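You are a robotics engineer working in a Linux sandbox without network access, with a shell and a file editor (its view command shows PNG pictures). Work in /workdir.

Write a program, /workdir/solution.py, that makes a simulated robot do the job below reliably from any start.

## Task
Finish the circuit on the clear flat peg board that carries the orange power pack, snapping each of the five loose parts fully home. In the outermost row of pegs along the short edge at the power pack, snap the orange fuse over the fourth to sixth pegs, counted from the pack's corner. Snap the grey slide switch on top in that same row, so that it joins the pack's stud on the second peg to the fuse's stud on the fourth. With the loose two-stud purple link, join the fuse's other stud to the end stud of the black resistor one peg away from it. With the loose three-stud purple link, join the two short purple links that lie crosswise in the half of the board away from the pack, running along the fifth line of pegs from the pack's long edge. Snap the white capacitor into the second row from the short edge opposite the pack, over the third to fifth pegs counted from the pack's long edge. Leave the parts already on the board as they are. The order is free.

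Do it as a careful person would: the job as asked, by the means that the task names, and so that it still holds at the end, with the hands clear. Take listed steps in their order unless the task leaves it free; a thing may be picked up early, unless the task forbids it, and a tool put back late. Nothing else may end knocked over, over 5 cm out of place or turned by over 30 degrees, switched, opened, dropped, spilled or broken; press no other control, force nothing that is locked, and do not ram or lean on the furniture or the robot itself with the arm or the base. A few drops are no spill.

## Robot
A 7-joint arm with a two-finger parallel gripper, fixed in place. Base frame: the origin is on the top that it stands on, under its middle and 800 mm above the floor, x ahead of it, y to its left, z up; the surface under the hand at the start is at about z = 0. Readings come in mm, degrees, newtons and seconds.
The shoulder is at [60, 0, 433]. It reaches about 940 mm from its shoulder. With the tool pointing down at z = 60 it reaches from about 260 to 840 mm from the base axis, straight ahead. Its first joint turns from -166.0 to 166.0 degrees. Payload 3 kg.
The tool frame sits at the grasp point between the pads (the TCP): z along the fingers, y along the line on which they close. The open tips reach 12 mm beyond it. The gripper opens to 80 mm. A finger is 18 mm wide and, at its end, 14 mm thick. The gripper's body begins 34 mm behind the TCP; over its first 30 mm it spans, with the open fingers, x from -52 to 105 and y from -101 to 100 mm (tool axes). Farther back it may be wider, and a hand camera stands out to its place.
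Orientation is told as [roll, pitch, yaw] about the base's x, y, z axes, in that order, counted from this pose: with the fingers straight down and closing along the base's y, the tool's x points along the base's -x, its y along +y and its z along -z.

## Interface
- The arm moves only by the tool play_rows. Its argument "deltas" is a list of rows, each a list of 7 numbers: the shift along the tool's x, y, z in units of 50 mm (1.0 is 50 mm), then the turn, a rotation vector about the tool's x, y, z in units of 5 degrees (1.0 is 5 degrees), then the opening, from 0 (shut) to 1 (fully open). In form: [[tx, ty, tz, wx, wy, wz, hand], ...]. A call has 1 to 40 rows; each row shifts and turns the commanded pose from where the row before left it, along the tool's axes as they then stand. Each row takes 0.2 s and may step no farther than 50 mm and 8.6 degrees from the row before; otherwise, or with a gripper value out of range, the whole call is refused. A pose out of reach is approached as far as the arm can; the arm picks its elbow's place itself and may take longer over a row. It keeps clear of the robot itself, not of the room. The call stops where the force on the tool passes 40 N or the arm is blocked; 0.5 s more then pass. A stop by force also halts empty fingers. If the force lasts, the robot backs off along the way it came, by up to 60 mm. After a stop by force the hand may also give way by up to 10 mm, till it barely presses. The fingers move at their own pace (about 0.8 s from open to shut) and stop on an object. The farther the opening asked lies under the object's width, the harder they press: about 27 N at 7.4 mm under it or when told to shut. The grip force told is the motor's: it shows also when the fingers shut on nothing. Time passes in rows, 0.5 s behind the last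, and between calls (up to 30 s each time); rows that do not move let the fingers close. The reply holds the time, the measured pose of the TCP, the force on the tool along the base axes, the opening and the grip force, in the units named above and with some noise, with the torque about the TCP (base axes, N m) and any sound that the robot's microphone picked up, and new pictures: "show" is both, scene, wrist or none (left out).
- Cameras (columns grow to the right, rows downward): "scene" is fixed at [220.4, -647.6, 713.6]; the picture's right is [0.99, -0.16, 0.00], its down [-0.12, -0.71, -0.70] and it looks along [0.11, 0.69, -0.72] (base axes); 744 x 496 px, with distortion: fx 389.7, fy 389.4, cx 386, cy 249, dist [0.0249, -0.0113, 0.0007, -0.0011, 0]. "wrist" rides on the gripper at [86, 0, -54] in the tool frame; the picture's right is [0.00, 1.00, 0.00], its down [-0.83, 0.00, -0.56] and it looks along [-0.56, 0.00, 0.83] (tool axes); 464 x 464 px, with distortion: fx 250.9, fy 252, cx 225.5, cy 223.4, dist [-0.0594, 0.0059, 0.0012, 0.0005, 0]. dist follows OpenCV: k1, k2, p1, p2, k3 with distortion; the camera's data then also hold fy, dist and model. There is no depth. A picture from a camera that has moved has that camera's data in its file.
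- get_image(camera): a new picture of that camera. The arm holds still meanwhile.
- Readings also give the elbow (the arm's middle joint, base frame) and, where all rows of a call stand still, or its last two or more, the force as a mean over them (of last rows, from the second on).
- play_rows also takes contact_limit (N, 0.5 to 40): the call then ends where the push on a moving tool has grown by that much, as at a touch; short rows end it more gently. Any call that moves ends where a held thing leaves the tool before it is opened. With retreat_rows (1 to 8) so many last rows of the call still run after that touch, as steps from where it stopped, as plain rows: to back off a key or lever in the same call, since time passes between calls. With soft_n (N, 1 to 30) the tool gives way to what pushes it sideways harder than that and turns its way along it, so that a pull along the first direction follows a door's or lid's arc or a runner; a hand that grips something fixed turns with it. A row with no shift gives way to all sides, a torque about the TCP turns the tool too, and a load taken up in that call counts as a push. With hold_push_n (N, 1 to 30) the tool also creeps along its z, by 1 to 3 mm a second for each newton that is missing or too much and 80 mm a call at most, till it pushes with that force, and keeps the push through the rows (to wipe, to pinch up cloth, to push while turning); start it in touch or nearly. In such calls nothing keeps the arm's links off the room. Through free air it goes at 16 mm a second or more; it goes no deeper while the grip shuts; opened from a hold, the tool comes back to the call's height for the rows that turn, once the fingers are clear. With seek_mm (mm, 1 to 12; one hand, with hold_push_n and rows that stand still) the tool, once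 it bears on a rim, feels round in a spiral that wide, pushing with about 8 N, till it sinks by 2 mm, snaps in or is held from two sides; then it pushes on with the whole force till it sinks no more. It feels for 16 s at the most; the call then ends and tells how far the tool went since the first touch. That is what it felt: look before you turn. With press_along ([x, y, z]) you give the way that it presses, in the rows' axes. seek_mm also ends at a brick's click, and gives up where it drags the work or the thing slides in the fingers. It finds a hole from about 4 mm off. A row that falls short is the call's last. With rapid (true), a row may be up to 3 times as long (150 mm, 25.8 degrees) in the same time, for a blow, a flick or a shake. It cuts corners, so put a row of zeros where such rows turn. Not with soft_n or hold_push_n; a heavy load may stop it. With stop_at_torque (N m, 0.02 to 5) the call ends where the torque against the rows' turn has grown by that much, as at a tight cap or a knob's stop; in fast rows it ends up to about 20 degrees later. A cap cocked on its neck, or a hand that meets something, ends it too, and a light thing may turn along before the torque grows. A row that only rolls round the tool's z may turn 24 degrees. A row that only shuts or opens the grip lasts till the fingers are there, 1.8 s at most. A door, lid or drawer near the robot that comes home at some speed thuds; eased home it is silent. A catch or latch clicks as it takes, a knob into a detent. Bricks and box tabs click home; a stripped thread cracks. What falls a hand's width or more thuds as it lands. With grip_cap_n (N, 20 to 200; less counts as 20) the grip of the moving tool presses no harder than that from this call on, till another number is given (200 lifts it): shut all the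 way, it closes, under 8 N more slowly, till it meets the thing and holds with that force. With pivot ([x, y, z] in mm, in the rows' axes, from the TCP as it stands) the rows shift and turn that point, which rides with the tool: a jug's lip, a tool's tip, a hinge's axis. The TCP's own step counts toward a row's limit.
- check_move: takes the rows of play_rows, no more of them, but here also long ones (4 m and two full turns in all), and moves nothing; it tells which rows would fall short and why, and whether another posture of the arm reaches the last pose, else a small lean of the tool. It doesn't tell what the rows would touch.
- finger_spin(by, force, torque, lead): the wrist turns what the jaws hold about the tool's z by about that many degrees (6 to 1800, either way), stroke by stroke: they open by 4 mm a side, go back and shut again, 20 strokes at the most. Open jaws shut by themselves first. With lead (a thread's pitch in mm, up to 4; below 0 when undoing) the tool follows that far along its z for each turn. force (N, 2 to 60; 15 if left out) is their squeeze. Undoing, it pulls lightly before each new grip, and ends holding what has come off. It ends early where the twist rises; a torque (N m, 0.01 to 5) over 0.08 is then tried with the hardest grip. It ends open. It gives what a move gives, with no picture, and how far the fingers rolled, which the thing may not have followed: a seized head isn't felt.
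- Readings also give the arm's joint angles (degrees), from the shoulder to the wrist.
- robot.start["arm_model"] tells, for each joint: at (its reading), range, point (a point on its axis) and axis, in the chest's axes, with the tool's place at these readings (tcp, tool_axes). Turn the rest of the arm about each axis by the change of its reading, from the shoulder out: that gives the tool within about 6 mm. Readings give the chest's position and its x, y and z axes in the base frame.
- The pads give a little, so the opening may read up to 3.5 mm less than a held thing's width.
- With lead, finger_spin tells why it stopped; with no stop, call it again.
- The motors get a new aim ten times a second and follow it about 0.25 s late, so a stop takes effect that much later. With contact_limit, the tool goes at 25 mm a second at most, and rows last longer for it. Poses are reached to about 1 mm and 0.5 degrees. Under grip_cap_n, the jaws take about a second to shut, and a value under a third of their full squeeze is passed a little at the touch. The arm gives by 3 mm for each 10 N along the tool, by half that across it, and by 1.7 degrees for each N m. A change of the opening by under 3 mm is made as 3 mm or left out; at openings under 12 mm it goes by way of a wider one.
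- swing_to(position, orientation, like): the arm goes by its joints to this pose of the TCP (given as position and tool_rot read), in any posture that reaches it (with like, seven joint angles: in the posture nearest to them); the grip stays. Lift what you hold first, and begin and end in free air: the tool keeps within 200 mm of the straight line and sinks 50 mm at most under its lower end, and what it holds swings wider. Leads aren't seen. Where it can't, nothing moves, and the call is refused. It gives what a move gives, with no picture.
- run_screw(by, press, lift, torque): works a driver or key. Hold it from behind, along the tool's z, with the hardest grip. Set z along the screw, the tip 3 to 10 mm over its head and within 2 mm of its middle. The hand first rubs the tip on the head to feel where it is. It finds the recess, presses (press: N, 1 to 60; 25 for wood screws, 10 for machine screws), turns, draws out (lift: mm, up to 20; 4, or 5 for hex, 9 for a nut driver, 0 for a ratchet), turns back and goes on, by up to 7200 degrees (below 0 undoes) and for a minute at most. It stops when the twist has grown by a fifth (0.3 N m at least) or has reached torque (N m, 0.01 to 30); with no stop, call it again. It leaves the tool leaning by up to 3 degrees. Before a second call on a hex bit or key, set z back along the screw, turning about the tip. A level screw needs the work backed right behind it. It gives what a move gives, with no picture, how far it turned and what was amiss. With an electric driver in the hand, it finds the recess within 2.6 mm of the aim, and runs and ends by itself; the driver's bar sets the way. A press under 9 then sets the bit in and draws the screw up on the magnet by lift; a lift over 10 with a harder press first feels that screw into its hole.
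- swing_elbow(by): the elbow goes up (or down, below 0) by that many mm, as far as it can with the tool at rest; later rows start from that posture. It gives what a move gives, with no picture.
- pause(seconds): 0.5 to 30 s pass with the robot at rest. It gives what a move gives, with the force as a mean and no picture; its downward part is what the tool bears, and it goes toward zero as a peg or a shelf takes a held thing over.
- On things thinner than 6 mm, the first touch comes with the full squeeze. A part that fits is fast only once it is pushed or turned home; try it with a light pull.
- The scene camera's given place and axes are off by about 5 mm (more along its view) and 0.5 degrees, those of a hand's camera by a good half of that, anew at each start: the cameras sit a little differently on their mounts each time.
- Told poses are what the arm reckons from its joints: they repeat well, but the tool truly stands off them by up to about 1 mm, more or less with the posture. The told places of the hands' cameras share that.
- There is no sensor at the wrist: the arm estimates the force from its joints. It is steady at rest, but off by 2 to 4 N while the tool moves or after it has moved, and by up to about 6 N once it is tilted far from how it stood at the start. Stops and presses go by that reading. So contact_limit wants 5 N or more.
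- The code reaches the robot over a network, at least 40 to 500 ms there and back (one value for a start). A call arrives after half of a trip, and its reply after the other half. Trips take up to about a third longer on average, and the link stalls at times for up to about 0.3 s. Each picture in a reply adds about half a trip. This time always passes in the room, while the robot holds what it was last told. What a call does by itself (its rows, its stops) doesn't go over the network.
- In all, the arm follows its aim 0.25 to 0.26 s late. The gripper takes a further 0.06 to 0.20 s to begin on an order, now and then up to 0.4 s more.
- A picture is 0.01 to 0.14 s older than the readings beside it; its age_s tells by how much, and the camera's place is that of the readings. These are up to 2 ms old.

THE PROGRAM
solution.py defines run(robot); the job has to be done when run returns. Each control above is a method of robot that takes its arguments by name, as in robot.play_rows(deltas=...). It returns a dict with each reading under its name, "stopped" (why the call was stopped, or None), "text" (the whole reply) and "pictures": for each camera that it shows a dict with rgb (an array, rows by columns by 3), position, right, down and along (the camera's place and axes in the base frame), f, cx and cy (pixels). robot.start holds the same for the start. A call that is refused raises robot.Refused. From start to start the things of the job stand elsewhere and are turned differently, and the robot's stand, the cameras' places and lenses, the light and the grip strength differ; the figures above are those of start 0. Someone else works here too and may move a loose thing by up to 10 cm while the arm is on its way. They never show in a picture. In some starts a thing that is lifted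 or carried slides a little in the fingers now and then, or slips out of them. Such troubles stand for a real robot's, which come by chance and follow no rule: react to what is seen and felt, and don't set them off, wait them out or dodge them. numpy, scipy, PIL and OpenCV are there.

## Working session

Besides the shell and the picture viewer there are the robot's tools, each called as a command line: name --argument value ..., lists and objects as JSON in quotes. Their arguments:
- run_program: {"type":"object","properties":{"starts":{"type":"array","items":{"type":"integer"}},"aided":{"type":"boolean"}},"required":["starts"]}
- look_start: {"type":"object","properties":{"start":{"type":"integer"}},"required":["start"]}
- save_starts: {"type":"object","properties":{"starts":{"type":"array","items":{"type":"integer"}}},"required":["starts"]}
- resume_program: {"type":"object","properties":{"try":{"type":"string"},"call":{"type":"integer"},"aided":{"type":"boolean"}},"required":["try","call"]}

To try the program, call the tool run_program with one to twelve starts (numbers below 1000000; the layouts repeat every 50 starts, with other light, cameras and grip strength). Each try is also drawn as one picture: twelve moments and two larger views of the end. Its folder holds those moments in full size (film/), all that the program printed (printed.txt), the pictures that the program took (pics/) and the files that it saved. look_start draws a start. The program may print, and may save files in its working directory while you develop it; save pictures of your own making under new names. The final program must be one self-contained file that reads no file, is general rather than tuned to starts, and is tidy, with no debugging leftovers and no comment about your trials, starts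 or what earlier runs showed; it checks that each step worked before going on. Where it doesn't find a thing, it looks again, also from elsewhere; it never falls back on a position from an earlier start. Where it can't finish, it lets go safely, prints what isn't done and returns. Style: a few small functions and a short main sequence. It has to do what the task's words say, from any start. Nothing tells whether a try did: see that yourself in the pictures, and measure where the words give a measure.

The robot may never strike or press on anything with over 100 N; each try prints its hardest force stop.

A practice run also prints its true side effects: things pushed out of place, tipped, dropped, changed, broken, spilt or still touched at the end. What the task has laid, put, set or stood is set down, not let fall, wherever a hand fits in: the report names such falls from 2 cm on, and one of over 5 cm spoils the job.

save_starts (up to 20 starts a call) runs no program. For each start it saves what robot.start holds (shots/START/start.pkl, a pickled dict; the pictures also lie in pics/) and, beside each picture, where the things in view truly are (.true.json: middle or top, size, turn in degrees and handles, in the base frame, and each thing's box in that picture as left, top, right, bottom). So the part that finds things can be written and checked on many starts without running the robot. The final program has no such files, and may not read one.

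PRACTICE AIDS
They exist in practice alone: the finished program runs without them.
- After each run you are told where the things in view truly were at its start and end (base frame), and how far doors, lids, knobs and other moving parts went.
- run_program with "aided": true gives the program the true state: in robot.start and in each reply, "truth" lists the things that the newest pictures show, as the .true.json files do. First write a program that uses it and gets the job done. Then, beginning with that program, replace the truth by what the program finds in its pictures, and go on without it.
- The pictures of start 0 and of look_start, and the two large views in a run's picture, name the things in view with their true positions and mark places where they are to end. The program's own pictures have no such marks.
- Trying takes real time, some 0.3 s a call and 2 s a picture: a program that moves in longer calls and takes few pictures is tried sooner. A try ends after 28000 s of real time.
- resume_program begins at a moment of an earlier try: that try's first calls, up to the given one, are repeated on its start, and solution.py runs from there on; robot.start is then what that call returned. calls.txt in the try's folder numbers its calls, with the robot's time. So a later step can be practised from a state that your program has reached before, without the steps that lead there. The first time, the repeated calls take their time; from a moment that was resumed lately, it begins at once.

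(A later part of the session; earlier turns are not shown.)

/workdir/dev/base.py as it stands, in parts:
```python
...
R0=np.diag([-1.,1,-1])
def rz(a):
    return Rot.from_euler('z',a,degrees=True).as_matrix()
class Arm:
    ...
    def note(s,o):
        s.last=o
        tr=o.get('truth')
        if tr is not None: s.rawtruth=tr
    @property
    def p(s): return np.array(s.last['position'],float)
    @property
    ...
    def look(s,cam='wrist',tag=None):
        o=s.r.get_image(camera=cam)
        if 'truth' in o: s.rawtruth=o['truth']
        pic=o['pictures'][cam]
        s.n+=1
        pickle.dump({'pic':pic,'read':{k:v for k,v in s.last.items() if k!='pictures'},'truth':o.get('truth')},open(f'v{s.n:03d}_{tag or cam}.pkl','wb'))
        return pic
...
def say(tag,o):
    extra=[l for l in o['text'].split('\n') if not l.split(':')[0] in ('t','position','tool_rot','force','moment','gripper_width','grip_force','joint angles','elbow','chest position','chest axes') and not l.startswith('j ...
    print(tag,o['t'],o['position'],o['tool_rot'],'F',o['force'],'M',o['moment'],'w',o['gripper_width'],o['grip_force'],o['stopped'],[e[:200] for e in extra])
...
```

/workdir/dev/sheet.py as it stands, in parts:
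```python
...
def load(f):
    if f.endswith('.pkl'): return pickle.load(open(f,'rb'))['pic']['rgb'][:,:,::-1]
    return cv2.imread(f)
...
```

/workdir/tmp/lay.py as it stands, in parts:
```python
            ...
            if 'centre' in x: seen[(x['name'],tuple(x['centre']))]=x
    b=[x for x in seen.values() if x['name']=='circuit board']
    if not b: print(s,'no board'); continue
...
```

```bash
cd /workdir; cat > dev/geo.py <<'E'
import numpy as np,cv2,pickle,json
def project(pic,P):
    P=np.asarray(P,float); d=P-pic['position']
    z=d@pic['along']; zz=np.where(z>1,z,np.nan)
    x=d@pic['right']/zz; y=d@pic['down']/zz
    k1,k2,p1,p2,k3=pic['dist']; r2=x*x+y*y
    g=1+k1*r2+k2*r2**2+k3*r2**3
    u=x*g+2*p1*x*y+p2*(r2+2*x*x); v=y*g+p1*(r2+2*y*y)+2*p2*x*y
    out=np.stack([u*pic['f']+pic['cx'],v*pic['fy']+pic['cy']],-1)
    out[~(r2<3)]=-1e4
    return out
def ray(pic,uv):
    K=np.array([[pic['f'],0,pic['cx']],[0,pic['fy'],pic['cy']],[0,0,1]])
    n=cv2.undistortPoints(np.array(uv,float).reshape(-1,1,2),K,np.array(pic['dist'])).reshape(-1,2)
    return n[:,:1]*pic['right']+n[:,1:]*pic['down']+pic['along']
def hit(pic,uv,z):
    r=ray(pic,uv); return pic['position']+r*((z-pic['position'][2])/r[:,2:])
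def things(s):
    seen={}
    for c in ['scene','wrist']:
        for x in json.load(open(f'/workdir/shots/{s}/pics/000_{c}.true.json'))['things']:
            if 'centre' in x: seen[(x['name'],tuple(x['centre']))]=x
    return list(seen.values())
def start(s): return pickle.load(open(f'/workdir/shots/{s}/start.pkl','rb'))
def tframe(s):
    ref={'slide switch module':(400,170),'fuse module':(480,170),'upper medium link':(270,-50),'capacitor module':(560,170),'red led module':(815,-68)}
    for x in things(s):
        if x['name'] in ref and (x['name']!='red led module' or x['centre'][2]==150):
            a=np.radians(x['yaw']+90); R=np.array([[np.cos(a),-np.sin(a)],[np.sin(a),np.cos(a)]])
            return R,np.array(x['centre'][:2])-R@np.array(ref[x['name']])
E
cat > tmp/o.py <<'E'
import sys; sys.path.insert(0,'dev')
from geo import *
ims=[]
for s in range(20):
    R,t=tframe(s); b=[x for x in things(s) if x['name']=='circuit board'][0]
    ang=np.degrees(np.arctan2(R[1,0],R[0,0]))
    print(s,'robot in T',np.round(R.T@-t),'heading',-ang,'board in T',np.round(R.T@(np.array(b['centre'][:2])-t)),(b['yaw']-ang+180)%360-180,'hand',np.round(R.T@(np.array(start(s)['position'][:2])-t)))
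    if s in (1,2,5,7,12,13):
        xs,ys=np.meshgrid(np.arange(-600,1000,3.),np.arange(700,-800,-3.))
        W=np.stack([xs,ys],-1)@R.T+t
        pic=start(s)['pictures']['scene']
        uv=project(pic,np.dstack([W,0*xs])).astype(np.float32)
        im=cv2.remap(pic['rgb'][:,:,::-1],uv[...,0],uv[...,1],cv2.INTER_LINEAR)
        for g in range(-600,1000,200):
            cv2.line(im,((g+600)//3,0),((g+600)//3,500),(0,120,0),1); cv2.putText(im,str(g),((g+600)//3,10),0,.35,(0,255,255))
        for g in range(-800,700,200):
            cv2.line(im,(0,(700-g)//3),(540,(700-g)//3),(0,120,0),1); cv2.putText(im,str(g),(0,(700-g)//3),0,.35,(0,255,255))
        r=R.T@-t; cv2.circle(im,(int((r[0]+600)/3),int((700-r[1])/3)),4,(0,0,255),-1)
        ims.append(im)
cv2.imwrite('tmp/a.png',np.vstack([np.hstack(ims[:3]),np.hstack(ims[3:])]))
E
python3 tmp/o.py
```

```text
0 robot in T [0. 0.] heading -0.0 board in T [ 457. -135.] -166.0 hand [ 464. -168.]
1 robot in T [ -0. 350.] heading -90.0 board in T [ 516. -108.] 85.0 hand [ 238. -116.]
2 robot in T [   0. -100.] heading -0.0 board in T [ 608. -116.] -109.0 hand [313. 349.]
3 robot in T [-251.  300.] heading -45.0 board in T [479. -44.] -173.0 hand [235. 301.]
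4 robot in T [-50. 300.] heading -90.0 board in T [ 606. -244.] 99.0 hand [324. 323.]
5 robot in T [-150.  300.] heading -90.0 board in T [ 451. -237.] 23.0 hand [173. 392.]
6 robot in T [-200.  350.] heading -90.0 board in T [ 367. -235.] 84.0 hand [  46. -139.]
7 robot in T [   0. -150.] heading -0.0 board in T [ 352. -227.] 65.0 hand [232. 285.]
8 robot in T [-100.  350.] heading -90.0 board in T [ 457. -242.] 99.0 hand [226. 431.]
9 robot in T [0. 0.] heading -0.0 board in T [ 474. -287.] -51.0 hand [508.  43.]
10 robot in T [  0. -50.] heading 45.0 board in T [ 541. -258.] -167.0 hand [405. 115.]
11 robot in T [-150.  300.] heading -90.0 board in T [ 448. -262.] -180.0 hand [176. -89.]
12 robot in T [  0. -50.] heading -0.0 board in T [583.  -9.] 91.0 hand [507. -86.]
13 robot in T [-50. 300.] heading -90.0 board in T [ 510. -179.] -57.0 hand [ 150. -192.]
14 robot in T [-251.  300.] heading -45.0 board in T [ 408. -239.] -148.0 hand [239. 197.]
15 robot in T [  0. -50.] heading 45.0 board in T [ 517. -243.] 155.0 hand [393. 234.]
16 robot in T [   0. -250.] heading -0.0 board in T [619. -47.] -164.0 hand [ 509. -141.]
17 robot in T [  0. -50.] heading -0.0 board in T [ 502. -105.] -99.0 hand [ 535. -216.]
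18 robot in T [-200.  350.] heading -45.0 board in T [ 464. -114.] 173.0 hand [  74. -139.]
19 robot in T [  0. -50.] heading -0.0 board in T [ 522. -138.] -8.0 hand [386. 244.]
```

View /workdir/tmp/a.png

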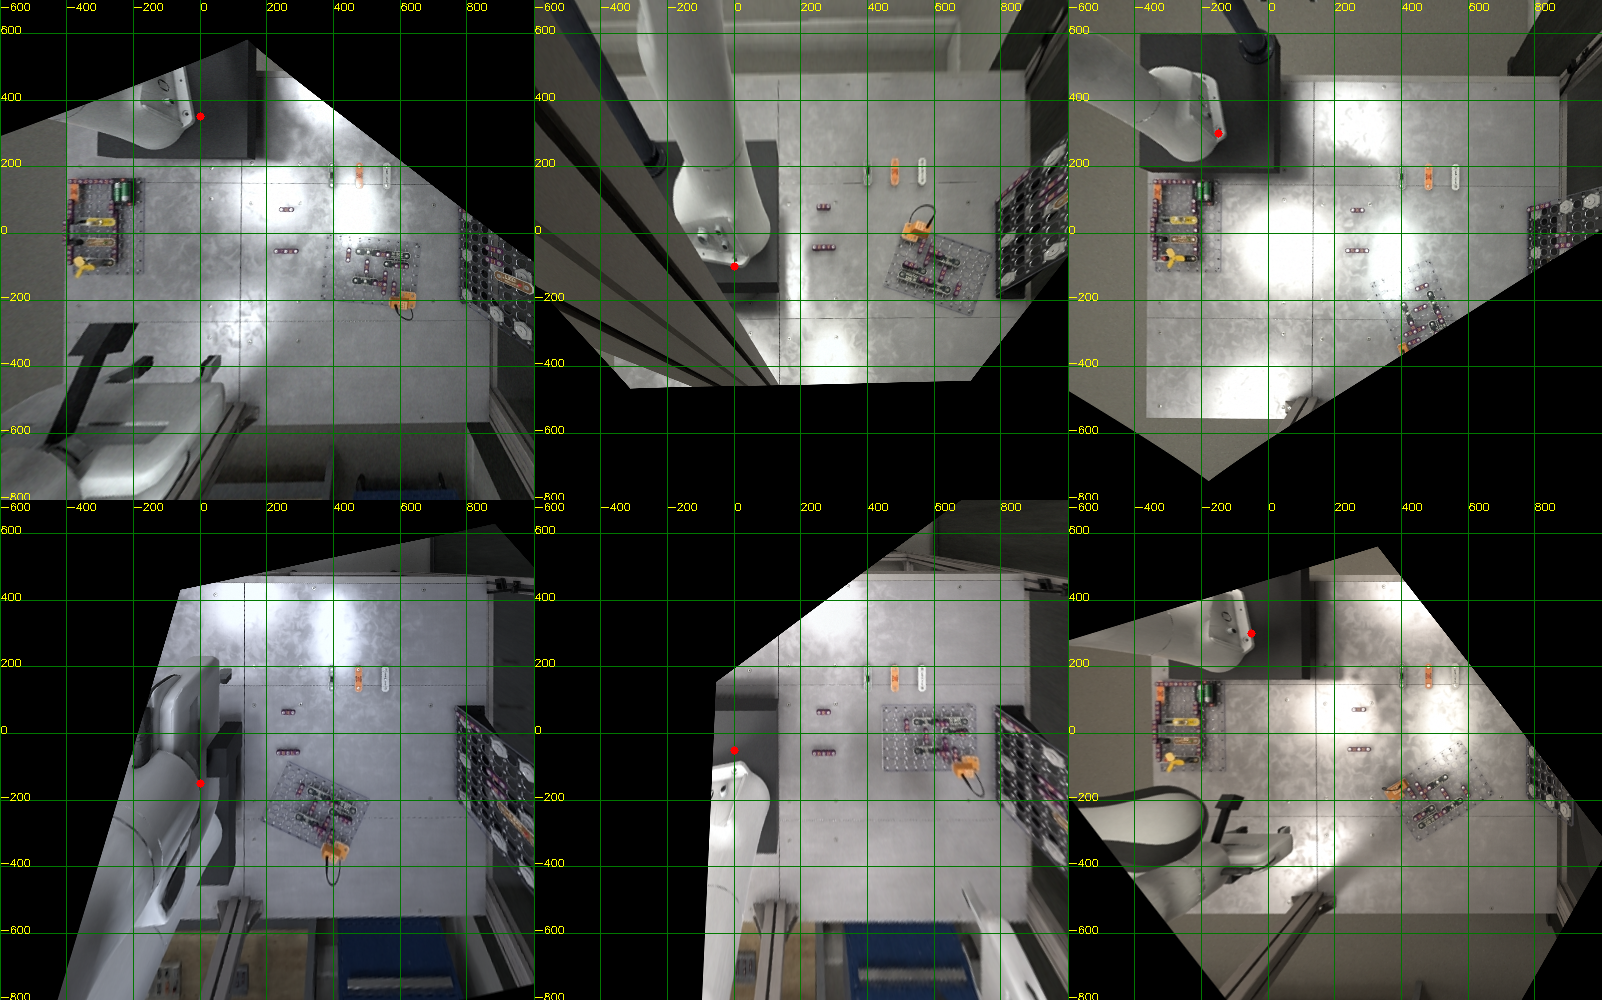

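```bash
cd /workdir; cat >> dev/base.py <<'E'
SH=np.array([60.,0])
def azim(p): return np.degrees(np.arctan2(p[1]-SH[1],p[0]-SH[0]))
def relyaw(p,yaw): return (yaw-azim(p)+135)%360-135
def travel(a,p,yaw,pitch=0,hand=None,still=1):
    if hand is not None: a.hand=hand
    p0,Ra=a.p,a.R; e=a.last['tool_rot']
    s0=np.array([np.hypot(*(p0[:2]-SH)),azim(p0),p0[2],relyaw(p0,e[2]),e[1],e[0]])
    s1=np.array([np.hypot(*(p[:2]-SH)),azim(p),p[2],relyaw(p,yaw),pitch,0])
    d=s1-s0
    n=int(np.ceil(max(1,np.sqrt(d[0]**2+d[2]**2+(np.radians(d[1])*max(s0[0],s1[0]))**2)/40,np.hypot(d[1]+d[3],d[4])/8)))
    rows=[]
    for i in range(1,n+1):
        s=s0+d*i/n; az=np.radians(s[1])
        q=np.array([SH[0]+s[0]*np.cos(az),s[0]*np.sin(az),s[2]]); R=Rot.from_euler('xyz',[s[5],s[4],s[1]+s[3]],degrees=True).as_matrix()@R0
        rows.append([float(v) for v in [*(Ra.T@(q-p0)/50),*(Rot.from_matrix(Ra.T@R).as_rotvec(degrees=True)/5),a.hand]]); p0,Ra=q,R
    rows+=[[0,0,0,0,0,0,a.hand]]*still
    while rows:
        o=a.r.play_rows(deltas=rows[:40]); rows=rows[40:]; a.note(o)
        if o['stopped']: print('STOP',o['stopped']); break
    return o
E
cat dev/base.py > solution.py; cat >> solution.py <<'E'
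def run(robot):
    a=Arm(robot)
    T={}
    def upd():
        for x in a.rawtruth:
            if x['name'] in('circuit board','slide switch module','fuse module','capacitor module','upper medium link') or (x['name']=='short link' and x['centre'][2]==5):
                if x['centre'][2]<8: T[x['name']]=x
    upd()
    p=a.p; p[2]=300
    for rel in (-90,0,90,180):
        say('around',travel(a,p,azim(p)+rel)); a.look(tag='around'); upd()
    b=T['circuit board']; c=np.array([*b['centre'][:2],0.]); Rb=rz(b['yaw'])
    def view(t,z,yaw,tag,back=None):
        back=(z+54)*0.55-86 if back is None else back
        q=np.array([t[0],t[1],z])-rz(yaw)@[back,0,0]
        r=np.hypot(*(q[:2]-SH))
        if r>750 or r<210 or not -112<relyaw(q,yaw)<200: return
        say(tag,travel(a,q,yaw)); a.look(tag=tag); upd()
    view(c,220,azim(c),'high')
    for rel in (-70,0,70,150): view(c,130,azim(c)+rel,'mid')
    for name,xy,yaws in (('fuse',(10,-126),(180,0)),('l2',(56,-112),(90,-90)),('l3',(28,42),(90,-90)),('cap',(0,98),(0,180))):
        for y in yaws: view(c+Rb@[*xy,0],75,b['yaw']+y,'hover'+name,0)
    travel(a,a.p+[0,0,100],a.last['tool_rot'][2])
    for n in ('upper medium link','short link','slide switch module','fuse module','capacitor module'):
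        if n not in T: continue
        x=T[n]; t=np.array(x['centre'],float)
        yaw=x['yaw']+(90 if 'link' in n else 0)
        yaw=min((yaw,yaw+180),key=lambda y:abs(relyaw(t,y)-20))
        view(t,150,azim(t),'part150')
        view(t,60,yaw,'part60',0)
        view(t,25,yaw,'part25',0)
        travel(a,a.p+[0,0,70],a.last['tool_rot'][2])
    pickle.dump(T,open('T.pkl','wb'))
E
```

```text
(no output)
```

run_program --starts '[2,3,7,9,13,15]' --aided true

```text
start 2: the program ran to its end; ended at 132 s after 68 calls; force stops 0; side effects: none; picture: runs/006_start2/film.png
truly, at the start (base frame, mm): circuit board middle [608.0, -16.0, 4.0], turned -109.0 degrees; main switch middle [400.0, 273.0, 12.0], slid to 0.0 (shut 0.0, open 6.0); slide switch module middle [400.0, 270.0, 5.0], turned -90.0 degrees; fuse module middle [480.0, 270.0, 5.0], turned -90.0 degrees; short link middle [270.0, 170.0, 5.0], turned -90.0 degrees; capacitor module middle [560.0, 270.0, 6.0], turned -90.0 degrees; lead middle [537.0, 110.0, 43.0]; upper medium link middle [270.0, 50.0, 5.0], turned -90.0 degrees
truly, at the end (base frame, mm): circuit board middle [608.0, -16.0, 4.0], turned -109.0 degrees; capacitor module middle [560.0, 270.0, 6.0], turned -90.0 degrees; fuse module middle [480.0, 270.0, 5.0], turned -90.0 degrees; lead middle [537.0, 110.0, 43.0]; main switch middle [400.0, 273.0, 12.0], slid to 0.0 (shut 0.0, open 6.0); slide switch module middle [400.0, 270.0, 5.0], turned -90.0 degrees; jack plug middle [562.0, 85.0, 35.0], turned -109.0 degrees; power pack middle [538.0, 82.0, 16.0], turned -109.0 degrees; short link middle [556.0, 47.0, 10.0], turned -109.0 degrees; medium link middle [781.0, 172.0, 43.0], turned -90.0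 degrees; lower medium link middle [578.0, 24.0, 10.0], turned -109.0 degrees; short link middle [591.0, 20.0, 17.0], turned -109.0 degrees; tapped resistor middle [631.0, 6.0, 10.0], turned -109.0 degrees; short link middle [519.0, -15.0, 17.0], turned -109.0 degrees; tapped resistor middle [533.0, -19.0, 10.0], turned -109.0 degrees; short link middle [803.0, 88.0, 110.0], turned -90.0 degrees
truly, parts that move: main switch slides from 0 (shut) to 6 (open) mm: 0 at the start, 0 to 0 on the way, 0 at the end
erfuse 46.0 [485.3, 16.0, 74.3] [-0.1, 0.0, -109.1] F [0.5, 0.0, -0.1] M [0.01, -0.16, 0.16] w 80.1 0.0 None []
hoverl2 50.0 [484.1, -32.8, 75.4] [0.3, 0.1, -18.9] F [0.1, 0.2, -0.3] M [-0.07, -0.17, 0.2] w 80.1 0.1 None []
hoverl2 56.3 [484.0, -32.6, 75.5] [0.0, 0.2, 160.7] F [-0.2, 1.0, -0.2] M [-0.08, -0.17, 0.04] w 80.1 0.1 None []
hoverl3 62.6 [638.5, -54.9, 75.8] [-0.1, 0.1, -18.7] F [-0.6, 0.0, 0.1] M [-0.12, -0.21, 0.09] w 80.1 0.1 None []
hoverl3 68.9 [638.7, -56.2, 75.6] [0.1, 0.1, 161.0] F [0.3, 0.2, 0.0] M [0.04, -0.16, 0.07] w 80.1 0.1 None []
hovercap 77.3 [700.5, -48.4, 75.7] [-0.1, 0.1, -109.2] F [0.0, 0.6, -0.7] M [-0.19, -0.1, 0.11] w 80.1 0.0 None []
hovercap 83.6 [700.4, -48.8, 76.1] [0.1, 0.2, 71.0] F [0.6, 0.0, -0.5] M [-0.06, -0.06, -0.01] w 80.1 0.0 None []
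part60 89.7 [270.8, 51.0, 60.4] [0.2, 0.0, 0.1] F [1.5, -0.7, -0.7] M [0.02, 0.0, 0.14] w 80.1 0.1 None []
part25 91.6 [270.0, 50.4, 44.3] [0.2, 0.3, 0.0] F [-0.3, 0.4, 0.1] M [-0.09, -0.32, 0.29] w 80.1 0.2 None ['out of reach, approached as far as the arm can: row 1 (row 1: joint 4, 6 at its end (1 is at the shoulder); short by 20.0 mm and 0.0 degrees)']
part150 96.3 [250.3, 154.9, 150.4] [0.1, -0.2, 38.8] F [1.1, -1.3, -0.3] M [0.01, -0.15, 0.17] w 80.1 0.2 None []
part60 99.1 [270.2, 168.4, 59.2] [-0.2, 0.3, 0.0] F [0.0, 0.8, -0.2] M [-0.2, -0.12, 0.2] w 80.1 0.0 None []
part25 101.0 [270.1, 169.8, 25.7] [-0.2, -0.2, 0.0] F [0.5, -0.9, 1.2] M [0.14, -0.06, 0.11] w 80.1 0.1 None []
part150 105.2 [379.8, 253.4, 149.9] [0.0, 0.1, 38.2] F [0.1, -0.4, 0.5] M [0.03, -0.17, 0.0] w 80.1 0.2 None []
part60 108.3 [400.4, 270.1, 60.4] [-0.2, 0.1, 90.3] F [-0.4, 0.5, -0.1] M [-0.06, -0.24, 0.21] w 80.1 0.0 None []
part25 110.1 [400.0, 270.3, 25.0] [0.2, 0.0, 89.7] F [0.7, 1.1, 0.5] M [-0.1, -0.09, 0.1] w 80.1 0.0 None []
part150 114.8 [458.2, 256.3, 150.3] [-0.2, 0.1, 32.7] F [0.6, 0.8, -0.1] M [-0.2, -0.13, 0.08] w 80.1 0.0 None []
part60 118.1 [478.9, 269.9, 60.0] [-0.1, -0.1, 90.4] F [0.6, -0.3, 0.5] M [-0.04, -0.05, 0.1] w 80.1 0.0 None []
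part25 120.0 [480.6, 269.5, 25.1] [-0.1, -0.1, 89.8] F [0.6, -0.1, 0.2] M [0.05, -0.08, 0.1] w 80.1 0.1 None []
part150 124.7 [537.6, 258.3, 149.4] [0.1, 0.4, 28.4] F [-0.4, 0.7, -0.1] M [-0.15, -0.13, 0.17] w 80.1 0.1 None []
part60 128.0 [560.7, 269.4, 59.7] [-0.1, -0.2, 89.9] F [-0.2, 0.3, 0.6] M [0.04, -0.25, 0.15] w 80.1 0.1 None []
part25 129.8 [559.6, 269.8, 25.2] [-0.2, 0.2, 89.8] F [1.1, 1.1, 0.7] M [-0.15, -0.06, 0.07] w 80.1 0.0 None []

start 3: the program ran to its end; ended at 108 s after 58 calls; force stops 0; side effects: none; picture: runs/006_start3/film.png
truly, at the start (base frame, mm): circuit board middle [759.0, 273.0, 4.0], turned -128.0 degrees; slide switch module middle [552.0, 368.0, 5.0], turned -45.0 degrees; short link middle [530.0, 205.0, 5.0], turned -45.0 degrees; fuse module middle [608.0, 424.0, 5.0], turned -45.0 degrees; short link middle [676.0, 302.0, 17.0], turned -128.0 degrees; resistor module middle [670.0, 271.0, 10.0], turned -128.0 degrees; tapped resistor middle [687.0, 293.0, 10.0], turned -128.0 degrees
truly, at the end (base frame, mm): circuit board middle [759.0, 273.0, 4.0], turned -128.0 degrees; lead middle [731.0, 415.0, 43.0]; capacitor module middle [665.0, 481.0, 6.0], turned -45.0 degrees; fuse module middle [608.0, 424.0, 5.0], turned -45.0 degrees; jack plug middle [748.0, 384.0, 35.0], turned -128.0 degrees; power pack middle [724.0, 388.0, 16.0], turned -128.0 degrees; main switch middle [549.0, 370.0, 12.0], slid to 0.0 (shut 0.0, open 6.0); slide switch module middle [552.0, 368.0, 5.0], turned -45.0 degrees; short link middle [730.0, 349.0, 10.0], turned -128.0 degrees; short link middle [676.0, 302.0, 17.0], turned -128.0 degrees; lower medium link middle [743.0, 321.0, 10.0], turned -128.0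 degrees; tapped resistor middle [687.0, 293.0, 10.0], turned -128.0 degrees; short link middle [754.0, 312.0, 17.0], turned -128.0 degrees; resistor module middle [670.0, 271.0, 10.0], turned -128.0 degrees; short link middle [703.0, 246.0, 17.0], turned -128.0 degrees; tapped resistor middle [788.0, 287.0, 10.0], turned -128.0 degrees
truly, parts that move: main switch slides from 0 (shut) to 6 (open) mm: 0 at the start, 0 to 0 on the way, 0 at the end
0] M [-0.01, -0.03, -0.06] w 80.0 0.0 None []
high 21.6 [698.5, 248.2, 218.5] [0.0, 0.2, 21.1] F [-0.4, -0.1, 1.1] M [0.13, -0.06, 0.13] w 80.0 0.1 None []
mid 25.0 [749.0, 285.3, 130.4] [-0.1, 0.1, -48.8] F [0.1, -1.1, 0.6] M [0.11, 0.03, -0.02] w 80.0 0.2 None []
mid 28.5 [744.9, 267.7, 129.7] [-0.1, -0.1, 21.7] F [-1.3, 1.0, 2.6] M [0.11, -0.18, -0.02] w 80.0 0.0 None []
mid 32.0 [759.0, 257.2, 130.1] [0.0, -0.2, 91.4] F [-0.3, 0.8, 1.7] M [-0.08, -0.04, 0.01] w 80.0 0.0 None []
hoverfuse 34.7 [653.9, 343.1, 75.7] [-0.2, -0.3, 51.9] F [0.1, -0.1, 2.3] M [0.19, 0.14, 0.09] w 80.0 0.2 None []
hoverl2 38.8 [636.3, 297.6, 74.3] [-0.1, 0.1, -38.1] F [-2.6, 0.5, 2.0] M [0.02, -0.36, 0.04] w 80.0 0.1 None []
hoverl2 45.2 [636.5, 297.7, 74.0] [0.2, -0.1, 142.1] F [-1.6, 0.8, 1.4] M [0.11, -0.09, 0.06] w 80.0 0.0 None []
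hoverl3 51.5 [774.5, 224.9, 75.4] [-0.2, 0.0, -38.0] F [-0.9, 1.0, 1.6] M [-0.14, 0.07, -0.02] w 80.0 0.0 None []
hoverl3 57.8 [774.7, 224.8, 75.0] [0.0, 0.2, 142.0] F [0.9, 1.5, 1.0] M [0.01, 0.19, 0.05] w 80.0 0.1 None []
part150 64.6 [589.4, 114.4, 149.2] [-0.1, 0.1, 12.0] F [1.3, -0.7, 1.9] M [0.11, 0.19, 0.01] w 80.0 0.0 None []
part60 67.4 [615.7, 120.2, 60.4] [0.1, 0.0, 45.2] F [0.5, 1.7, 1.1] M [-0.03, 0.1, 0.05] w 80.0 0.1 None []
part25 69.3 [614.3, 120.3, 25.4] [0.2, 0.0, 45.2] F [-0.8, 1.1, 1.4] M [-0.03, 0.0, -0.01] w 80.0 0.0 None []
part150 73.3 [506.3, 194.7, 150.7] [0.1, 0.1, 23.2] F [1.5, -1.3, 1.8] M [0.27, 0.17, 0.04] w 80.0 0.0 None []
part60 75.7 [530.4, 204.8, 59.1] [0.0, -0.1, 45.2] F [-1.7, 1.8, 1.1] M [-0.04, -0.22, -0.15] w 80.0 0.0 None []
part25 77.6 [530.5, 205.2, 25.2] [0.0, 0.1, 45.1] F [-1.0, -0.6, 1.4] M [0.05, -0.15, -0.05] w 80.0 0.1 None []
part150 81.9 [530.9, 352.7, 149.8] [0.0, 0.2, 36.8] F [0.0, -0.1, 0.6] M [0.08, -0.12, 0.14] w 80.0 0.1 None []
part60 86.2 [553.1, 368.0, 59.9] [0.0, 0.3, 134.9] F [-0.1, 1.9, 1.3] M [-0.08, -0.1, 0.19] w 80.0 0.1 None []
part25 88.0 [551.7, 367.8, 25.5] [-0.2, -0.2, 134.8] F [1.5, 0.3, 1.3] M [0.18, 0.18, 0.0] w 80.0 0.1 None []
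part150 93.8 [586.8, 408.7, 149.9] [-0.3, 0.0, 37.8] F [0.1, 1.0, 0.2] M [-0.11, 0.01, 0.05] w 80.0 0.0 None []
part60 98.1 [608.5, 423.6, 60.1] [0.2, 0.2, 135.1] F [0.5, 2.6, 2.1] M [-0.25, -0.07, 0.06] w 80.0 0.1 None []
part25 99.9 [607.9, 424.3, 24.8] [0.2, -0.3, 135.1] F [-0.4, 1.7, 1.1] M [-0.11, -0.1, -0.08] w 80.0 0.1 None []
part150 105.7 [645.0, 464.3, 150.2] [0.2, 0.0, 38.4] F [-0.8, 1.7, 1.8] M [-0.06, -0.04, 0.05] w 80.0 0.1 None []

start 7: the program ran to its end; ended at 99 s after 64 calls; force stops 0; side effects: none; picture: runs/006_start7/film.png
truly, at the start (base frame, mm): circuit board middle [352.0, -77.0, 4.0], turned 65.0 degrees; main switch middle [400.0, 323.0, 12.0], slid to 0.0 (shut 0.0, open 6.0); slide switch module middle [400.0, 320.0, 5.0], turned -90.0 degrees; short link middle [270.0, 220.0, 5.0], turned -90.0 degrees; fuse module middle [480.0, 320.0, 5.0], turned -90.0 degrees; upper medium link middle [270.0, 100.0, 5.0], turned -90.0 degrees; capacitor module middle [560.0, 320.0, 6.0], turned -90.0 degrees
truly, at the end (base frame, mm): circuit board middle [352.0, -77.0, 4.0], turned 65.0 degrees; capacitor module middle [560.0, 320.0, 6.0], turned -90.0 degrees; fuse module middle [480.0, 320.0, 5.0], turned -90.0 degrees; main switch middle [400.0, 323.0, 12.0], slid to 0.0 (shut 0.0, open 6.0); slide switch module middle [400.0, 320.0, 5.0], turned -90.0 degrees; medium link middle [781.0, 222.0, 43.0], turned -90.0 degrees; short link middle [803.0, 138.0, 110.0], turned -90.0 degrees; short link middle [270.0, 220.0, 5.0], turned -90.0 degrees; short link middle [803.0, 110.0, 110.0], turned -90.0 degrees; red led module middle [815.0, 82.0, 150.0], turned -90.0 degrees; upper medium link middle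 [270.0, 100.0, 5.0], turned -90.0 degrees
truly, parts that move: main switch slides from 0 (shut) to 6 (open) mm: 0 at the start, 0 to 0 on the way, 0 at the end
0.11, 0.21, -0.05] w 80.1 0.1 None []
mid 28.2 [343.3, -89.8, 129.9] [0.3, 0.1, 55.2] F [-2.2, 0.2, 0.8] M [0.18, 0.16, 0.03] w 80.1 0.1 None []
mid 31.3 [363.7, -87.1, 129.7] [0.0, 0.0, 135.2] F [-1.9, 1.0, -0.2] M [0.0, 0.0, 0.02] w 80.1 0.1 None []
hoverfuse 38.7 [470.6, -121.4, 75.9] [0.2, 0.0, -114.9] F [-2.2, 1.1, -0.2] M [0.0, 0.05, -0.04] w 80.1 0.1 None []
hoverfuse 44.3 [470.6, -121.5, 75.9] [0.2, 0.0, 65.1] F [-1.5, -0.2, 1.0] M [0.24, -0.03, 0.0] w 80.1 0.1 None []
hoverl2 48.5 [477.5, -72.7, 74.1] [-0.2, 0.0, 155.0] F [-1.7, -1.4, -0.6] M [0.39, 0.04, -0.17] w 80.1 0.1 None []
hoverl2 54.1 [476.7, -73.1, 74.1] [-0.1, -0.3, -25.2] F [-1.0, 0.6, 1.2] M [0.11, 0.0, 0.01] w 80.1 0.1 None []
hoverl3 59.6 [326.3, -33.3, 75.7] [-0.2, 0.1, 154.8] F [-0.4, 0.8, -0.3] M [0.1, 0.17, 0.16] w 80.1 0.1 None []
hoverl3 65.1 [326.0, -33.5, 75.8] [-0.1, 0.2, -25.0] F [0.1, 0.1, 0.7] M [0.12, 0.32, -0.02] w 80.1 0.0 None []
part60 68.6 [270.3, 100.4, 59.8] [0.1, -0.2, -0.1] F [-1.1, -1.1, -1.0] M [0.21, 0.16, -0.07] w 80.1 0.0 None []
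part25 69.8 [270.5, 99.7, 24.6] [0.0, 0.0, -0.1] F [-1.9, 0.5, -0.1] M [0.12, -0.01, 0.01] w 80.1 0.1 None []
part150 73.1 [250.8, 200.6, 149.7] [0.2, 0.2, 46.5] F [-1.3, -0.7, 0.6] M [0.31, 0.16, 0.11] w 80.1 0.1 None []
part60 75.2 [270.1, 219.8, 60.3] [-0.4, -0.1, 0.1] F [-1.6, -0.6, 0.4] M [0.03, 0.0, -0.13] w 80.1 0.1 None []
part25 76.4 [270.5, 220.4, 24.4] [0.1, 0.1, -0.3] F [-0.6, 0.3, 1.3] M [0.18, -0.01, 0.05] w 80.1 0.0 None []
part150 79.8 [380.9, 302.1, 150.2] [0.1, 0.0, 43.6] F [-2.1, 0.2, 0.8] M [0.26, -0.14, -0.05] w 80.1 0.0 None []
part60 82.0 [400.3, 319.1, 60.1] [0.0, -0.1, 89.7] F [-0.3, -0.4, 1.0] M [0.35, 0.17, -0.01] w 80.1 0.0 None []
part25 83.1 [399.8, 320.2, 24.6] [-0.1, 0.4, 90.1] F [-0.5, -0.4, 0.9] M [0.14, 0.26, -0.02] w 80.1 0.1 None []
part150 86.6 [459.2, 305.0, 150.8] [-0.1, -0.2, 37.5] F [-1.6, 1.3, 1.1] M [-0.28, -0.02, -0.08] w 80.1 0.0 None []
part60 89.0 [479.8, 319.7, 59.5] [0.2, 0.1, 90.1] F [-0.4, 0.8, -0.4] M [-0.07, 0.17, 0.02] w 80.1 0.0 None []
part25 90.1 [479.4, 320.1, 25.4] [0.1, 0.0, 90.0] F [-1.1, -0.9, 0.0] M [0.07, 0.16, 0.06] w 80.1 0.1 None []
part150 93.8 [538.3, 305.8, 150.4] [-0.1, -0.2, 32.5] F [-0.8, -0.3, 1.0] M [0.23, 0.19, -0.07] w 80.1 0.1 None []
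part60 96.3 [559.6, 320.2, 60.7] [-0.2, -0.1, 90.0] F [-1.2, 0.2, -0.5] M [0.23, 0.11, -0.05] w 80.1 0.1 None []
part25 97.5 [559.7, 320.2, 24.6] [0.3, 0.0, 89.9] F [-1.6, 1.3, 0.4] M [0.01, 0.04, 0.05] w 80.1 0.2 None []

start 9: the program ran to its end; ended at 112 s after 66 calls; force stops 0; side effects: none; picture: runs/006_start9/film.png
truly, at the start (base frame, mm): circuit board middle [474.0, -287.0, 4.0], turned -51.0 degrees; fuse module middle [480.0, 170.0, 5.0], turned -90.0 degrees; capacitor module middle [560.0, 170.0, 6.0], turned -90.0 degrees; main switch middle [400.0, 173.0, 12.0], slid to 0.0 (shut 0.0, open 6.0); slide switch module middle [400.0, 170.0, 5.0], turned -90.0 degrees; short link middle [803.0, -12.0, 110.0], turned -90.0 degrees; short link middle [270.0, 70.0, 5.0], turned -90.0 degrees; short link middle [803.0, -40.0, 110.0], turned -90.0 degrees; medium link middle [781.0, 72.0, 43.0], turned -90.0 degrees; red led module middle [815.0, -68.0, 150.0], turned -90.0 degrees; upper medium link middle [270.0, -50.0, 5.0], turned -90.0 degrees; tapped resistor middle [467.0, -257.0, 10.0], turned -51.0 degrees; short link middle [555.0, -276.0, 10.0], turned -51.0 degrees; short link middle [435.0, -283.0, 17.0], turned -51.0 degrees; jack plug middle [363.0, -273.0, 35.0], turned -51.0 degrees; short link middle [494.0, -289.0, 10.0], turned -51.0 degrees
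truly, at the end (base frame, mm): circuit board middle [474.0, -287.0, 4.0], turned -51.0 degrees; capacitor module middle [560.0, 170.0, 6.0], turned -90.0 degrees; fuse module middle [480.0, 170.0, 5.0], turned -90.0 degrees; main switch middle [400.0, 173.0, 12.0], slid to 0.0 (shut 0.0, open 6.0); slide switch module middle [400.0, 170.0, 5.0], turned -90.0 degrees; medium link middle [781.0, 72.0, 43.0], turned -90.0 degrees; short link middle [270.0, 70.0, 5.0], turned -90.0 degrees; upper medium link middle [270.0, -50.0, 5.0], turned -90.0 degrees; tapped resistor middle [467.0, -257.0, 10.0], turned -51.0 degrees
truly, parts that move: main switch slides from 0 (shut) to 6 (open) mm: 0 at the start, 0 to 0 on the way, 0 at the end
 [0.0, 0.0, -50.8] F [0.0, -0.7, -0.3] M [0.05, -0.03, 0.12] w 80.0 0.0 None []
hoverl2 44.1 [421.6, -401.9, 75.1] [0.2, 0.0, 38.8] F [-0.5, 1.1, -1.0] M [-0.21, -0.01, 0.13] w 80.0 0.0 None []
hoverl2 49.9 [421.9, -401.6, 74.7] [0.1, -0.1, -141.0] F [-0.3, -0.3, -0.9] M [0.25, -0.08, 0.02] w 80.0 0.1 None []
hoverl3 55.8 [523.8, -281.9, 74.6] [-0.3, -0.1, 39.2] F [-0.6, 0.0, -1.7] M [-0.08, -0.15, -0.02] w 80.0 0.0 None []
hoverl3 61.6 [523.7, -282.1, 75.0] [-0.1, 0.0, -141.0] F [0.5, 0.8, 0.1] M [0.01, -0.08, -0.02] w 80.0 0.1 None []
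hovercap 65.2 [550.4, -225.4, 74.5] [-0.2, 0.3, -50.9] F [0.3, 0.3, 1.2] M [0.01, 0.01, -0.1] w 80.0 0.2 None []
hovercap 71.0 [550.8, -226.3, 74.8] [0.0, 0.2, 129.0] F [1.2, 1.2, -0.5] M [-0.16, 0.22, -0.07] w 80.0 0.0 None []
part60 77.0 [269.9, -50.3, 60.1] [-0.2, -0.1, 0.0] F [1.1, 0.5, 0.8] M [0.05, 0.11, 0.04] w 80.0 0.1 None []
part25 78.3 [271.0, -49.9, 43.6] [0.2, 0.1, 0.1] F [0.6, 0.6, -0.9] M [-0.18, 0.07, -0.1] w 80.0 0.1 None ['out of reach, approached as far as the arm can: row 1 (row 1: joint 4, 6 at its end (1 is at the shoulder); short by 19.0 mm and 0.0 degrees)']
part60 82.3 [269.6, 69.7, 59.2] [0.0, 0.3, -0.2] F [-0.3, -0.2, 0.5] M [0.16, -0.17, -0.04] w 80.0 0.0 None []
part25 83.8 [271.1, 70.3, 36.1] [-0.1, 0.0, 0.1] F [0.1, 0.1, -0.2] M [0.02, 0.11, -0.17] w 80.0 0.0 None ['out of reach, approached as far as the arm can: row 1 (row 1: joint 6 at its end (1 is at the shoulder); short by 10.0 mm and 0.0 degrees)']
part150 88.3 [376.8, 158.0, 150.5] [0.0, 0.0, 26.6] F [-0.2, 0.6, -0.3] M [-0.19, -0.14, -0.11] w 80.0 0.0 None []
part60 91.1 [400.5, 170.6, 59.4] [0.2, -0.2, 90.0] F [1.1, 0.0, -0.8] M [-0.16, 0.19, 0.2] w 80.0 0.0 None []
part25 92.6 [399.4, 169.6, 25.1] [0.2, 0.3, 89.9] F [0.5, -0.9, -1.2] M [-0.08, 0.15, -0.06] w 80.0 0.1 None []
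part150 96.8 [456.6, 160.8, 149.9] [-0.2, 0.0, 22.1] F [-0.3, 0.5, -0.9] M [-0.16, 0.22, 0.1] w 80.0 0.0 None []
part60 99.8 [479.3, 169.9, 59.8] [0.3, 0.0, 89.9] F [2.2, -1.7, -0.7] M [0.19, 0.3, 0.14] w 80.0 0.1 None []
part25 101.2 [480.3, 170.3, 25.5] [-0.2, 0.0, 89.9] F [-0.4, -1.0, -0.8] M [-0.04, -0.2, 0.08] w 80.0 0.0 None []
part150 105.6 [535.1, 161.5, 149.9] [0.1, 0.1, 18.8] F [0.4, -0.1, -1.2] M [-0.04, 0.0, 0.05] w 80.0 0.0 None []
part60 108.6 [560.1, 169.9, 59.9] [0.1, 0.1, 90.0] F [-0.8, -1.0, -0.1] M [0.03, -0.2, 0.05] w 80.0 0.0 None []
part25 109.9 [559.9, 170.5, 24.9] [0.1, 0.1, 89.9] F [-0.2, 1.0, 0.6] M [-0.11, 0.1, 0.07] w 80.0 0.0 None []

start 13: the program ran to its end; ended at 135 s after 68 calls; force stops 0; side effects: none; picture: runs/006_start13/film.png
truly, at the start (base frame, mm): circuit board middle [479.0, 560.0, 4.0], turned 33.0 degrees; lead middle [457.0, 417.0, 43.0]; upper medium link middle [350.0, 320.0, 5.0], turned 0.0 degrees; jack plug middle [453.0, 452.0, 35.0], turned 33.0 degrees; power pack middle [474.0, 440.0, 16.0], turned 33.0 degrees; short link middle [481.0, 478.0, 10.0], turned 33.0 degrees; short link middle [230.0, 320.0, 5.0], turned 0.0 degrees; short link middle [548.0, 504.0, 17.0], turned 33.0 degrees; lower medium link middle [478.0, 510.0, 10.0], turned 33.0 degrees; short link middle [470.0, 521.0, 17.0], turned 33.0 degrees; tapped resistor middle [540.0, 516.0, 10.0], turned 33.0 degrees; resistor module middle [564.0, 531.0, 10.0], turned 33.0 degrees; tapped resistor middle [448.0, 557.0, 10.0], turned 33.0 degrees; short link middle [541.0, 567.0, 17.0], turned 33.0 degrees; short link middle [483.0, 579.0, 10.0], turned 33.0 degrees; fan middle [378.0, -185.0, 51.0], turned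 to -0.0 degrees (shut 0.0, open 360.0)
truly, at the end (base frame, mm): circuit board middle [479.0, 560.0, 4.0], turned 33.0 degrees; capacitor module middle [130.0, 610.0, 6.0], turned 0.0 degrees; fuse module middle [130.0, 530.0, 5.0], turned 0.0 degrees; main switch middle [127.0, 450.0, 12.0], slid to 0.0 (shut 0.0, open 6.0); slide switch module middle [130.0, 450.0, 5.0], turned 0.0 degrees; short link middle [230.0, 320.0, 5.0], turned 0.0 degrees; short link middle [340.0, 853.0, 110.0], turned 0.0 degrees; tapped resistor middle [448.0, 557.0, 10.0], turned 33.0 degrees; red led module middle [368.0, 865.0, 150.0], turned 0.0 degrees; short link middle [477.0, 642.0, 10.0], turned 33.0 degrees; short link middle [470.0, 521.0, 17.0], turned 33.0 degrees; jack plug middle [453.0, 452.0, 35.0], turned 33.0 degrees; short link middle [483.0, 579.0, 10.0], turned 33.0 degrees; lower medium link middle [478.0, 510.0, 10.0], turned 33.0 degrees; upper medium link middle [350.0, 320.0, 5.0], turned 0.0 degrees; lead middle [457.0, 417.0, 43.0]
truly, parts that move: fan turns from 0 (shut) to 360 (open) degrees: -0 at the start, -0 to -0 on the way, -0 at the end; main switch slides from 0 (shut) to 6 (open) mm: 0 at the start, 0 to 0 on the way, 0 at the end
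.9 [556.3, 459.7, 74.2] [-0.2, 0.0, -147.0] F [-2.1, 0.9, -0.9] M [-0.02, -0.04, -0.06] w 79.9 0.1 None []
hoverfuse 45.5 [556.7, 459.9, 75.0] [0.1, -0.3, 32.8] F [0.3, -0.2, -1.7] M [0.0, 0.02, -0.14] w 79.9 0.0 None []
hoverl2 49.9 [587.0, 497.0, 74.4] [0.4, 0.3, 123.3] F [0.8, 1.2, -0.6] M [-0.03, 0.19, -0.09] w 79.9 0.0 None []
hoverl2 56.5 [586.4, 497.3, 74.8] [0.3, 0.3, -57.1] F [0.5, -0.8, -1.4] M [0.08, 0.15, -0.1] w 79.9 0.1 None []
hoverl3 63.0 [480.7, 610.1, 74.8] [0.0, 0.3, 122.9] F [-1.2, -1.4, -2.2] M [0.17, -0.21, -0.18] w 79.9 0.0 None []
hovercap 67.3 [424.8, 641.6, 74.4] [0.1, 0.0, 33.2] F [1.2, 0.2, -1.1] M [0.11, 0.07, -0.11] w 79.9 0.0 None []
hovercap 73.8 [424.4, 642.1, 75.0] [0.1, -0.1, -146.8] F [0.1, -1.1, -1.6] M [0.19, 0.02, -0.16] w 79.9 0.0 None []
part150 81.7 [330.7, 300.7, 149.8] [0.0, 0.0, 47.7] F [-1.1, -0.6, -1.7] M [0.04, -0.11, -0.05] w 79.9 0.0 None []
part60 84.9 [350.0, 320.7, 59.2] [0.3, 0.0, 90.0] F [-0.5, -0.1, 0.3] M [0.07, -0.08, -0.08] w 79.9 0.1 None []
part25 86.9 [350.3, 319.8, 25.0] [-0.1, -0.3, 90.0] F [0.6, 0.3, -0.6] M [-0.06, 0.05, -0.1] w 79.9 0.0 None []
part150 91.2 [217.9, 296.1, 149.9] [0.0, 0.0, 62.2] F [1.3, -1.9, -1.0] M [0.28, 0.06, -0.19] w 79.9 0.0 None []
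part60 93.8 [230.0, 320.1, 60.4] [0.3, 0.1, 89.9] F [0.4, -1.0, 0.0] M [0.07, 0.03, -0.09] w 79.9 0.1 None []
part25 96.0 [229.5, 320.1, 25.1] [-0.2, -0.2, 89.8] F [-0.9, 0.2, -1.6] M [0.09, -0.04, -0.15] w 79.9 0.0 None []
part150 100.5 [125.2, 424.3, 150.5] [0.0, 0.2, 81.5] F [-0.2, -0.8, -3.6] M [0.08, -0.07, -0.08] w 79.9 0.0 None []
part60 104.9 [130.4, 450.1, 58.5] [0.1, -0.1, 179.8] F [-0.5, -1.7, -0.4] M [0.14, -0.14, -0.12] w 79.9 0.0 None []
part25 107.0 [130.5, 449.7, 25.5] [0.1, -0.1, -179.8] F [0.2, 0.4, -0.8] M [-0.05, 0.13, -0.05] w 79.9 0.0 None []
part150 113.0 [126.9, 504.6, 149.9] [-0.2, 0.2, 82.2] F [-2.6, -2.9, -2.5] M [0.32, -0.31, -0.1] w 79.9 0.0 None []
part60 117.5 [130.3, 529.9, 60.1] [0.0, -0.4, -179.8] F [-1.4, -1.3, -0.9] M [0.12, -0.19, 0.0] w 79.9 0.1 None []
part25 119.5 [130.3, 529.8, 25.6] [0.0, 0.2, 179.7] F [0.2, 0.8, -2.6] M [-0.11, 0.0, -0.09] w 79.9 0.0 None []
part150 125.6 [126.5, 584.3, 150.3] [0.4, -0.2, 83.4] F [-0.3, 0.1, -2.6] M [0.03, -0.06, -0.17] w 79.9 0.0 None []
part60 130.2 [130.2, 610.2, 60.7] [0.1, 0.1, -179.8] F [-1.2, -1.3, -0.5] M [0.15, -0.12, -0.09] w 79.9 0.0 None []
part25 132.3 [130.5, 610.1, 24.4] [0.0, 0.1, -179.8] F [0.4, 0.3, -1.4] M [-0.01, 0.06, 0.02] w 79.9 0.1 None []

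start 15: the program ran to its end; ended at 107 s after 68 calls; force stops 0; side effects: none; picture: runs/006_start15/film.png
truly, at the start (base frame, mm): circuit board middle [229.0, -502.0, 4.0], turned 110.0 degrees; main switch middle [441.0, -125.0, 12.0], slid to 0.0 (shut 0.0, open 6.0); slide switch module middle [438.0, -127.0, 5.0], turned -135.0 degrees; fuse module middle [495.0, -184.0, 5.0], turned -135.0 degrees; capacitor module middle [552.0, -240.0, 6.0], turned -135.0 degrees; short link middle [276.0, -106.0, 5.0], turned -135.0 degrees; upper medium link middle [191.0, -191.0, 5.0], turned -135.0 degrees
truly, at the end (base frame, mm): circuit board middle [229.0, -502.0, 4.0], turned 110.0 degrees; capacitor module middle [552.0, -240.0, 6.0], turned -135.0 degrees; fuse module middle [495.0, -184.0, 5.0], turned -135.0 degrees; main switch middle [441.0, -125.0, 12.0], slid to 0.0 (shut 0.0, open 6.0); slide switch module middle [438.0, -127.0, 5.0], turned -135.0 degrees; medium link middle [639.0, -466.0, 43.0], turned -135.0 degrees; short link middle [595.0, -541.0, 110.0], turned -135.0 degrees; short link middle [276.0, -106.0, 5.0], turned -135.0 degrees; short link middle [575.0, -560.0, 110.0], turned -135.0 degrees; short link middle [298.0, -447.0, 17.0], turned 110.0 degrees; resistor module middle [276.0, -425.0, 10.0], turned 110.0 degrees; tapped resistor middle [285.0, -452.0, 10.0], turned 110.0 degrees; red led module middle [564.0, -588.0, 150.0], turned -135.0 degrees; lead middle [364.0, -554.0, 43.0]; upper medium link middle [191.0, -191.0, 5.0], turned -135.0 degrees; power pack middle [345.0, -533.0, 16.0], turned 110.0 degrees
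truly, parts that move: main switch slides from 0 (shut) to 6 (open) mm: 0 at the start, 0 to 0 on the way, 0 at the end
its end (1 is at the shoulder); short by 2.0 mm and 3.0 degrees)']
hoverl2 53.9 [314.9, -411.6, 74.4] [0.0, 0.1, 20.3] F [-1.1, 0.4, 2.3] M [0.01, 0.0, -0.18] w 79.9 0.1 None []
hoverl3 59.3 [179.6, -489.4, 74.5] [0.0, 0.2, -160.4] F [-0.1, 0.8, 2.1] M [-0.27, -0.08, 0.03] w 79.9 0.2 None []
hoverl3 64.8 [179.7, -489.3, 74.1] [0.2, 0.4, 20.1] F [0.2, -0.5, 0.0] M [-0.1, 0.1, -0.13] w 79.9 0.1 None []
hovercap 68.1 [136.4, -535.0, 75.4] [-0.3, 0.0, 109.9] F [0.3, 0.3, 1.3] M [0.01, 0.11, -0.01] w 79.9 0.0 None []
hovercap 73.6 [136.1, -535.5, 75.5] [-0.1, -0.2, -70.2] F [0.4, 0.2, 0.8] M [-0.22, -0.03, -0.04] w 79.9 0.0 None []
part60 78.0 [190.9, -190.9, 60.5] [0.4, 0.0, -44.7] F [-0.8, -0.3, 3.1] M [0.0, -0.28, -0.07] w 79.9 0.0 None []
part25 78.9 [190.7, -191.3, 56.5] [0.5, 0.1, -44.8] F [-0.4, -0.7, 2.2] M [0.03, -0.2, 0.02] w 79.9 0.0 None ["out of reach, approached as far as the arm can: row 1 (row 1: the arm would meet the robot's body; short by 31.0 mm and 0.0 degrees)"]
part150 82.0 [229.9, -144.2, 138.4] [-0.2, -0.2, -35.6] F [0.8, 0.6, 1.1] M [-0.19, -0.19, -0.15] w 79.9 0.0 None ["out of reach, approached as far as the arm can: row 3 (row 3: the arm would meet the robot's body; short by 28.0 mm and 4.0 degrees)"]
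part60 83.5 [275.9, -105.7, 59.9] [-0.1, -0.1, -44.9] F [0.3, 1.4, 1.3] M [-0.12, -0.04, -0.07] w 79.9 0.1 None []
part25 84.5 [275.8, -106.0, 24.9] [0.0, 0.1, -44.8] F [1.1, -0.5, 1.1] M [-0.07, 0.07, -0.14] w 79.9 0.2 None []
part150 87.4 [413.0, -118.5, 150.6] [-0.1, 0.1, -18.8] F [-1.4, 1.1, 1.3] M [-0.18, -0.05, 0.02] w 79.9 0.0 None []
part60 89.9 [438.2, -127.1, 59.7] [0.1, -0.1, 45.0] F [0.4, -0.7, 3.1] M [-0.04, 0.13, 0.17] w 79.9 0.1 None []
part25 91.0 [438.2, -126.7, 25.1] [0.1, -0.1, 44.9] F [-1.1, 1.7, 1.3] M [-0.34, -0.22, -0.05] w 79.9 0.1 None []
part150 94.8 [471.0, -173.6, 150.3] [0.0, -0.1, -22.8] F [0.0, 0.5, 1.3] M [-0.25, -0.09, 0.05] w 79.9 0.1 None []
part60 97.5 [495.3, -184.0, 60.3] [0.1, 0.1, 45.0] F [1.6, 1.2, 1.2] M [-0.28, 0.05, -0.02] w 79.9 0.1 None []
part25 98.5 [495.1, -183.8, 25.3] [0.1, 0.0, 45.0] F [-0.7, 0.0, 2.0] M [-0.1, -0.03, 0.16] w 79.9 0.0 None []
part150 102.4 [528.1, -228.6, 150.6] [0.1, -0.1, -26.0] F [-0.5, 1.2, 0.2] M [-0.22, -0.23, -0.26] w 79.9 0.2 None []
part60 105.1 [551.9, -240.6, 59.2] [-0.1, 0.4, 45.0] F [-0.3, 1.4, 2.6] M [-0.33, -0.04, -0.05] w 79.9 0.1 None []
part25 106.1 [552.4, -240.1, 24.8] [0.0, -0.2, 45.0] F [-0.4, -0.9, 1.8] M [0.01, -0.02, -0.04] w 79.9 0.1 None []
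```

```bash
cd /workdir; cat >> dev/geo.py <<'E'
def rect(pic,c,yaw,z,w,h,ppm,interp=cv2.INTER_CUBIC):
    xs,ys=np.meshgrid((np.arange(int(w*ppm))+.5)/ppm-w/2,h/2-(np.arange(int(h*ppm))+.5)/ppm)
    a=np.radians(yaw); W=np.dstack([c[0]+xs*np.cos(a)-ys*np.sin(a),c[1]+xs*np.sin(a)+ys*np.cos(a),0*xs+z])
    uv=project(pic,W).astype(np.float32)
    return cv2.remap(pic['rgb'][:,:,::-1],uv[...,0],uv[...,1],interp)
def lp(f): return pickle.load(open(f,'rb'))
E
cat > tmp/o.py <<'E'
import sys,glob; sys.path.insert(0,'dev')
from geo import *
rows=[]
for s in (13,9,15):
    T=lp(f'runs/006_start{s}/T.pkl'); col=[]
    for n in ('upper medium link','short link','slide switch module','fuse module','capacitor module'):
        x=T[n]; best=None
        for f in glob.glob(f'runs/006_start{s}/v*part60.pkl'):
            d=lp(f); e=np.linalg.norm(np.array(d['read']['position'][:2])-x['centre'][:2])
            if e<10: best=d
        im=rect(best['pic'],x['centre'],best['read']['tool_rot'][2],7,90,32,6)
        col.append(im)
    rows.append(np.vstack(col))
cv2.imwrite('tmp/a.png',np.hstack(rows))
E
python3 tmp/o.py
```

```text
(no output)
```

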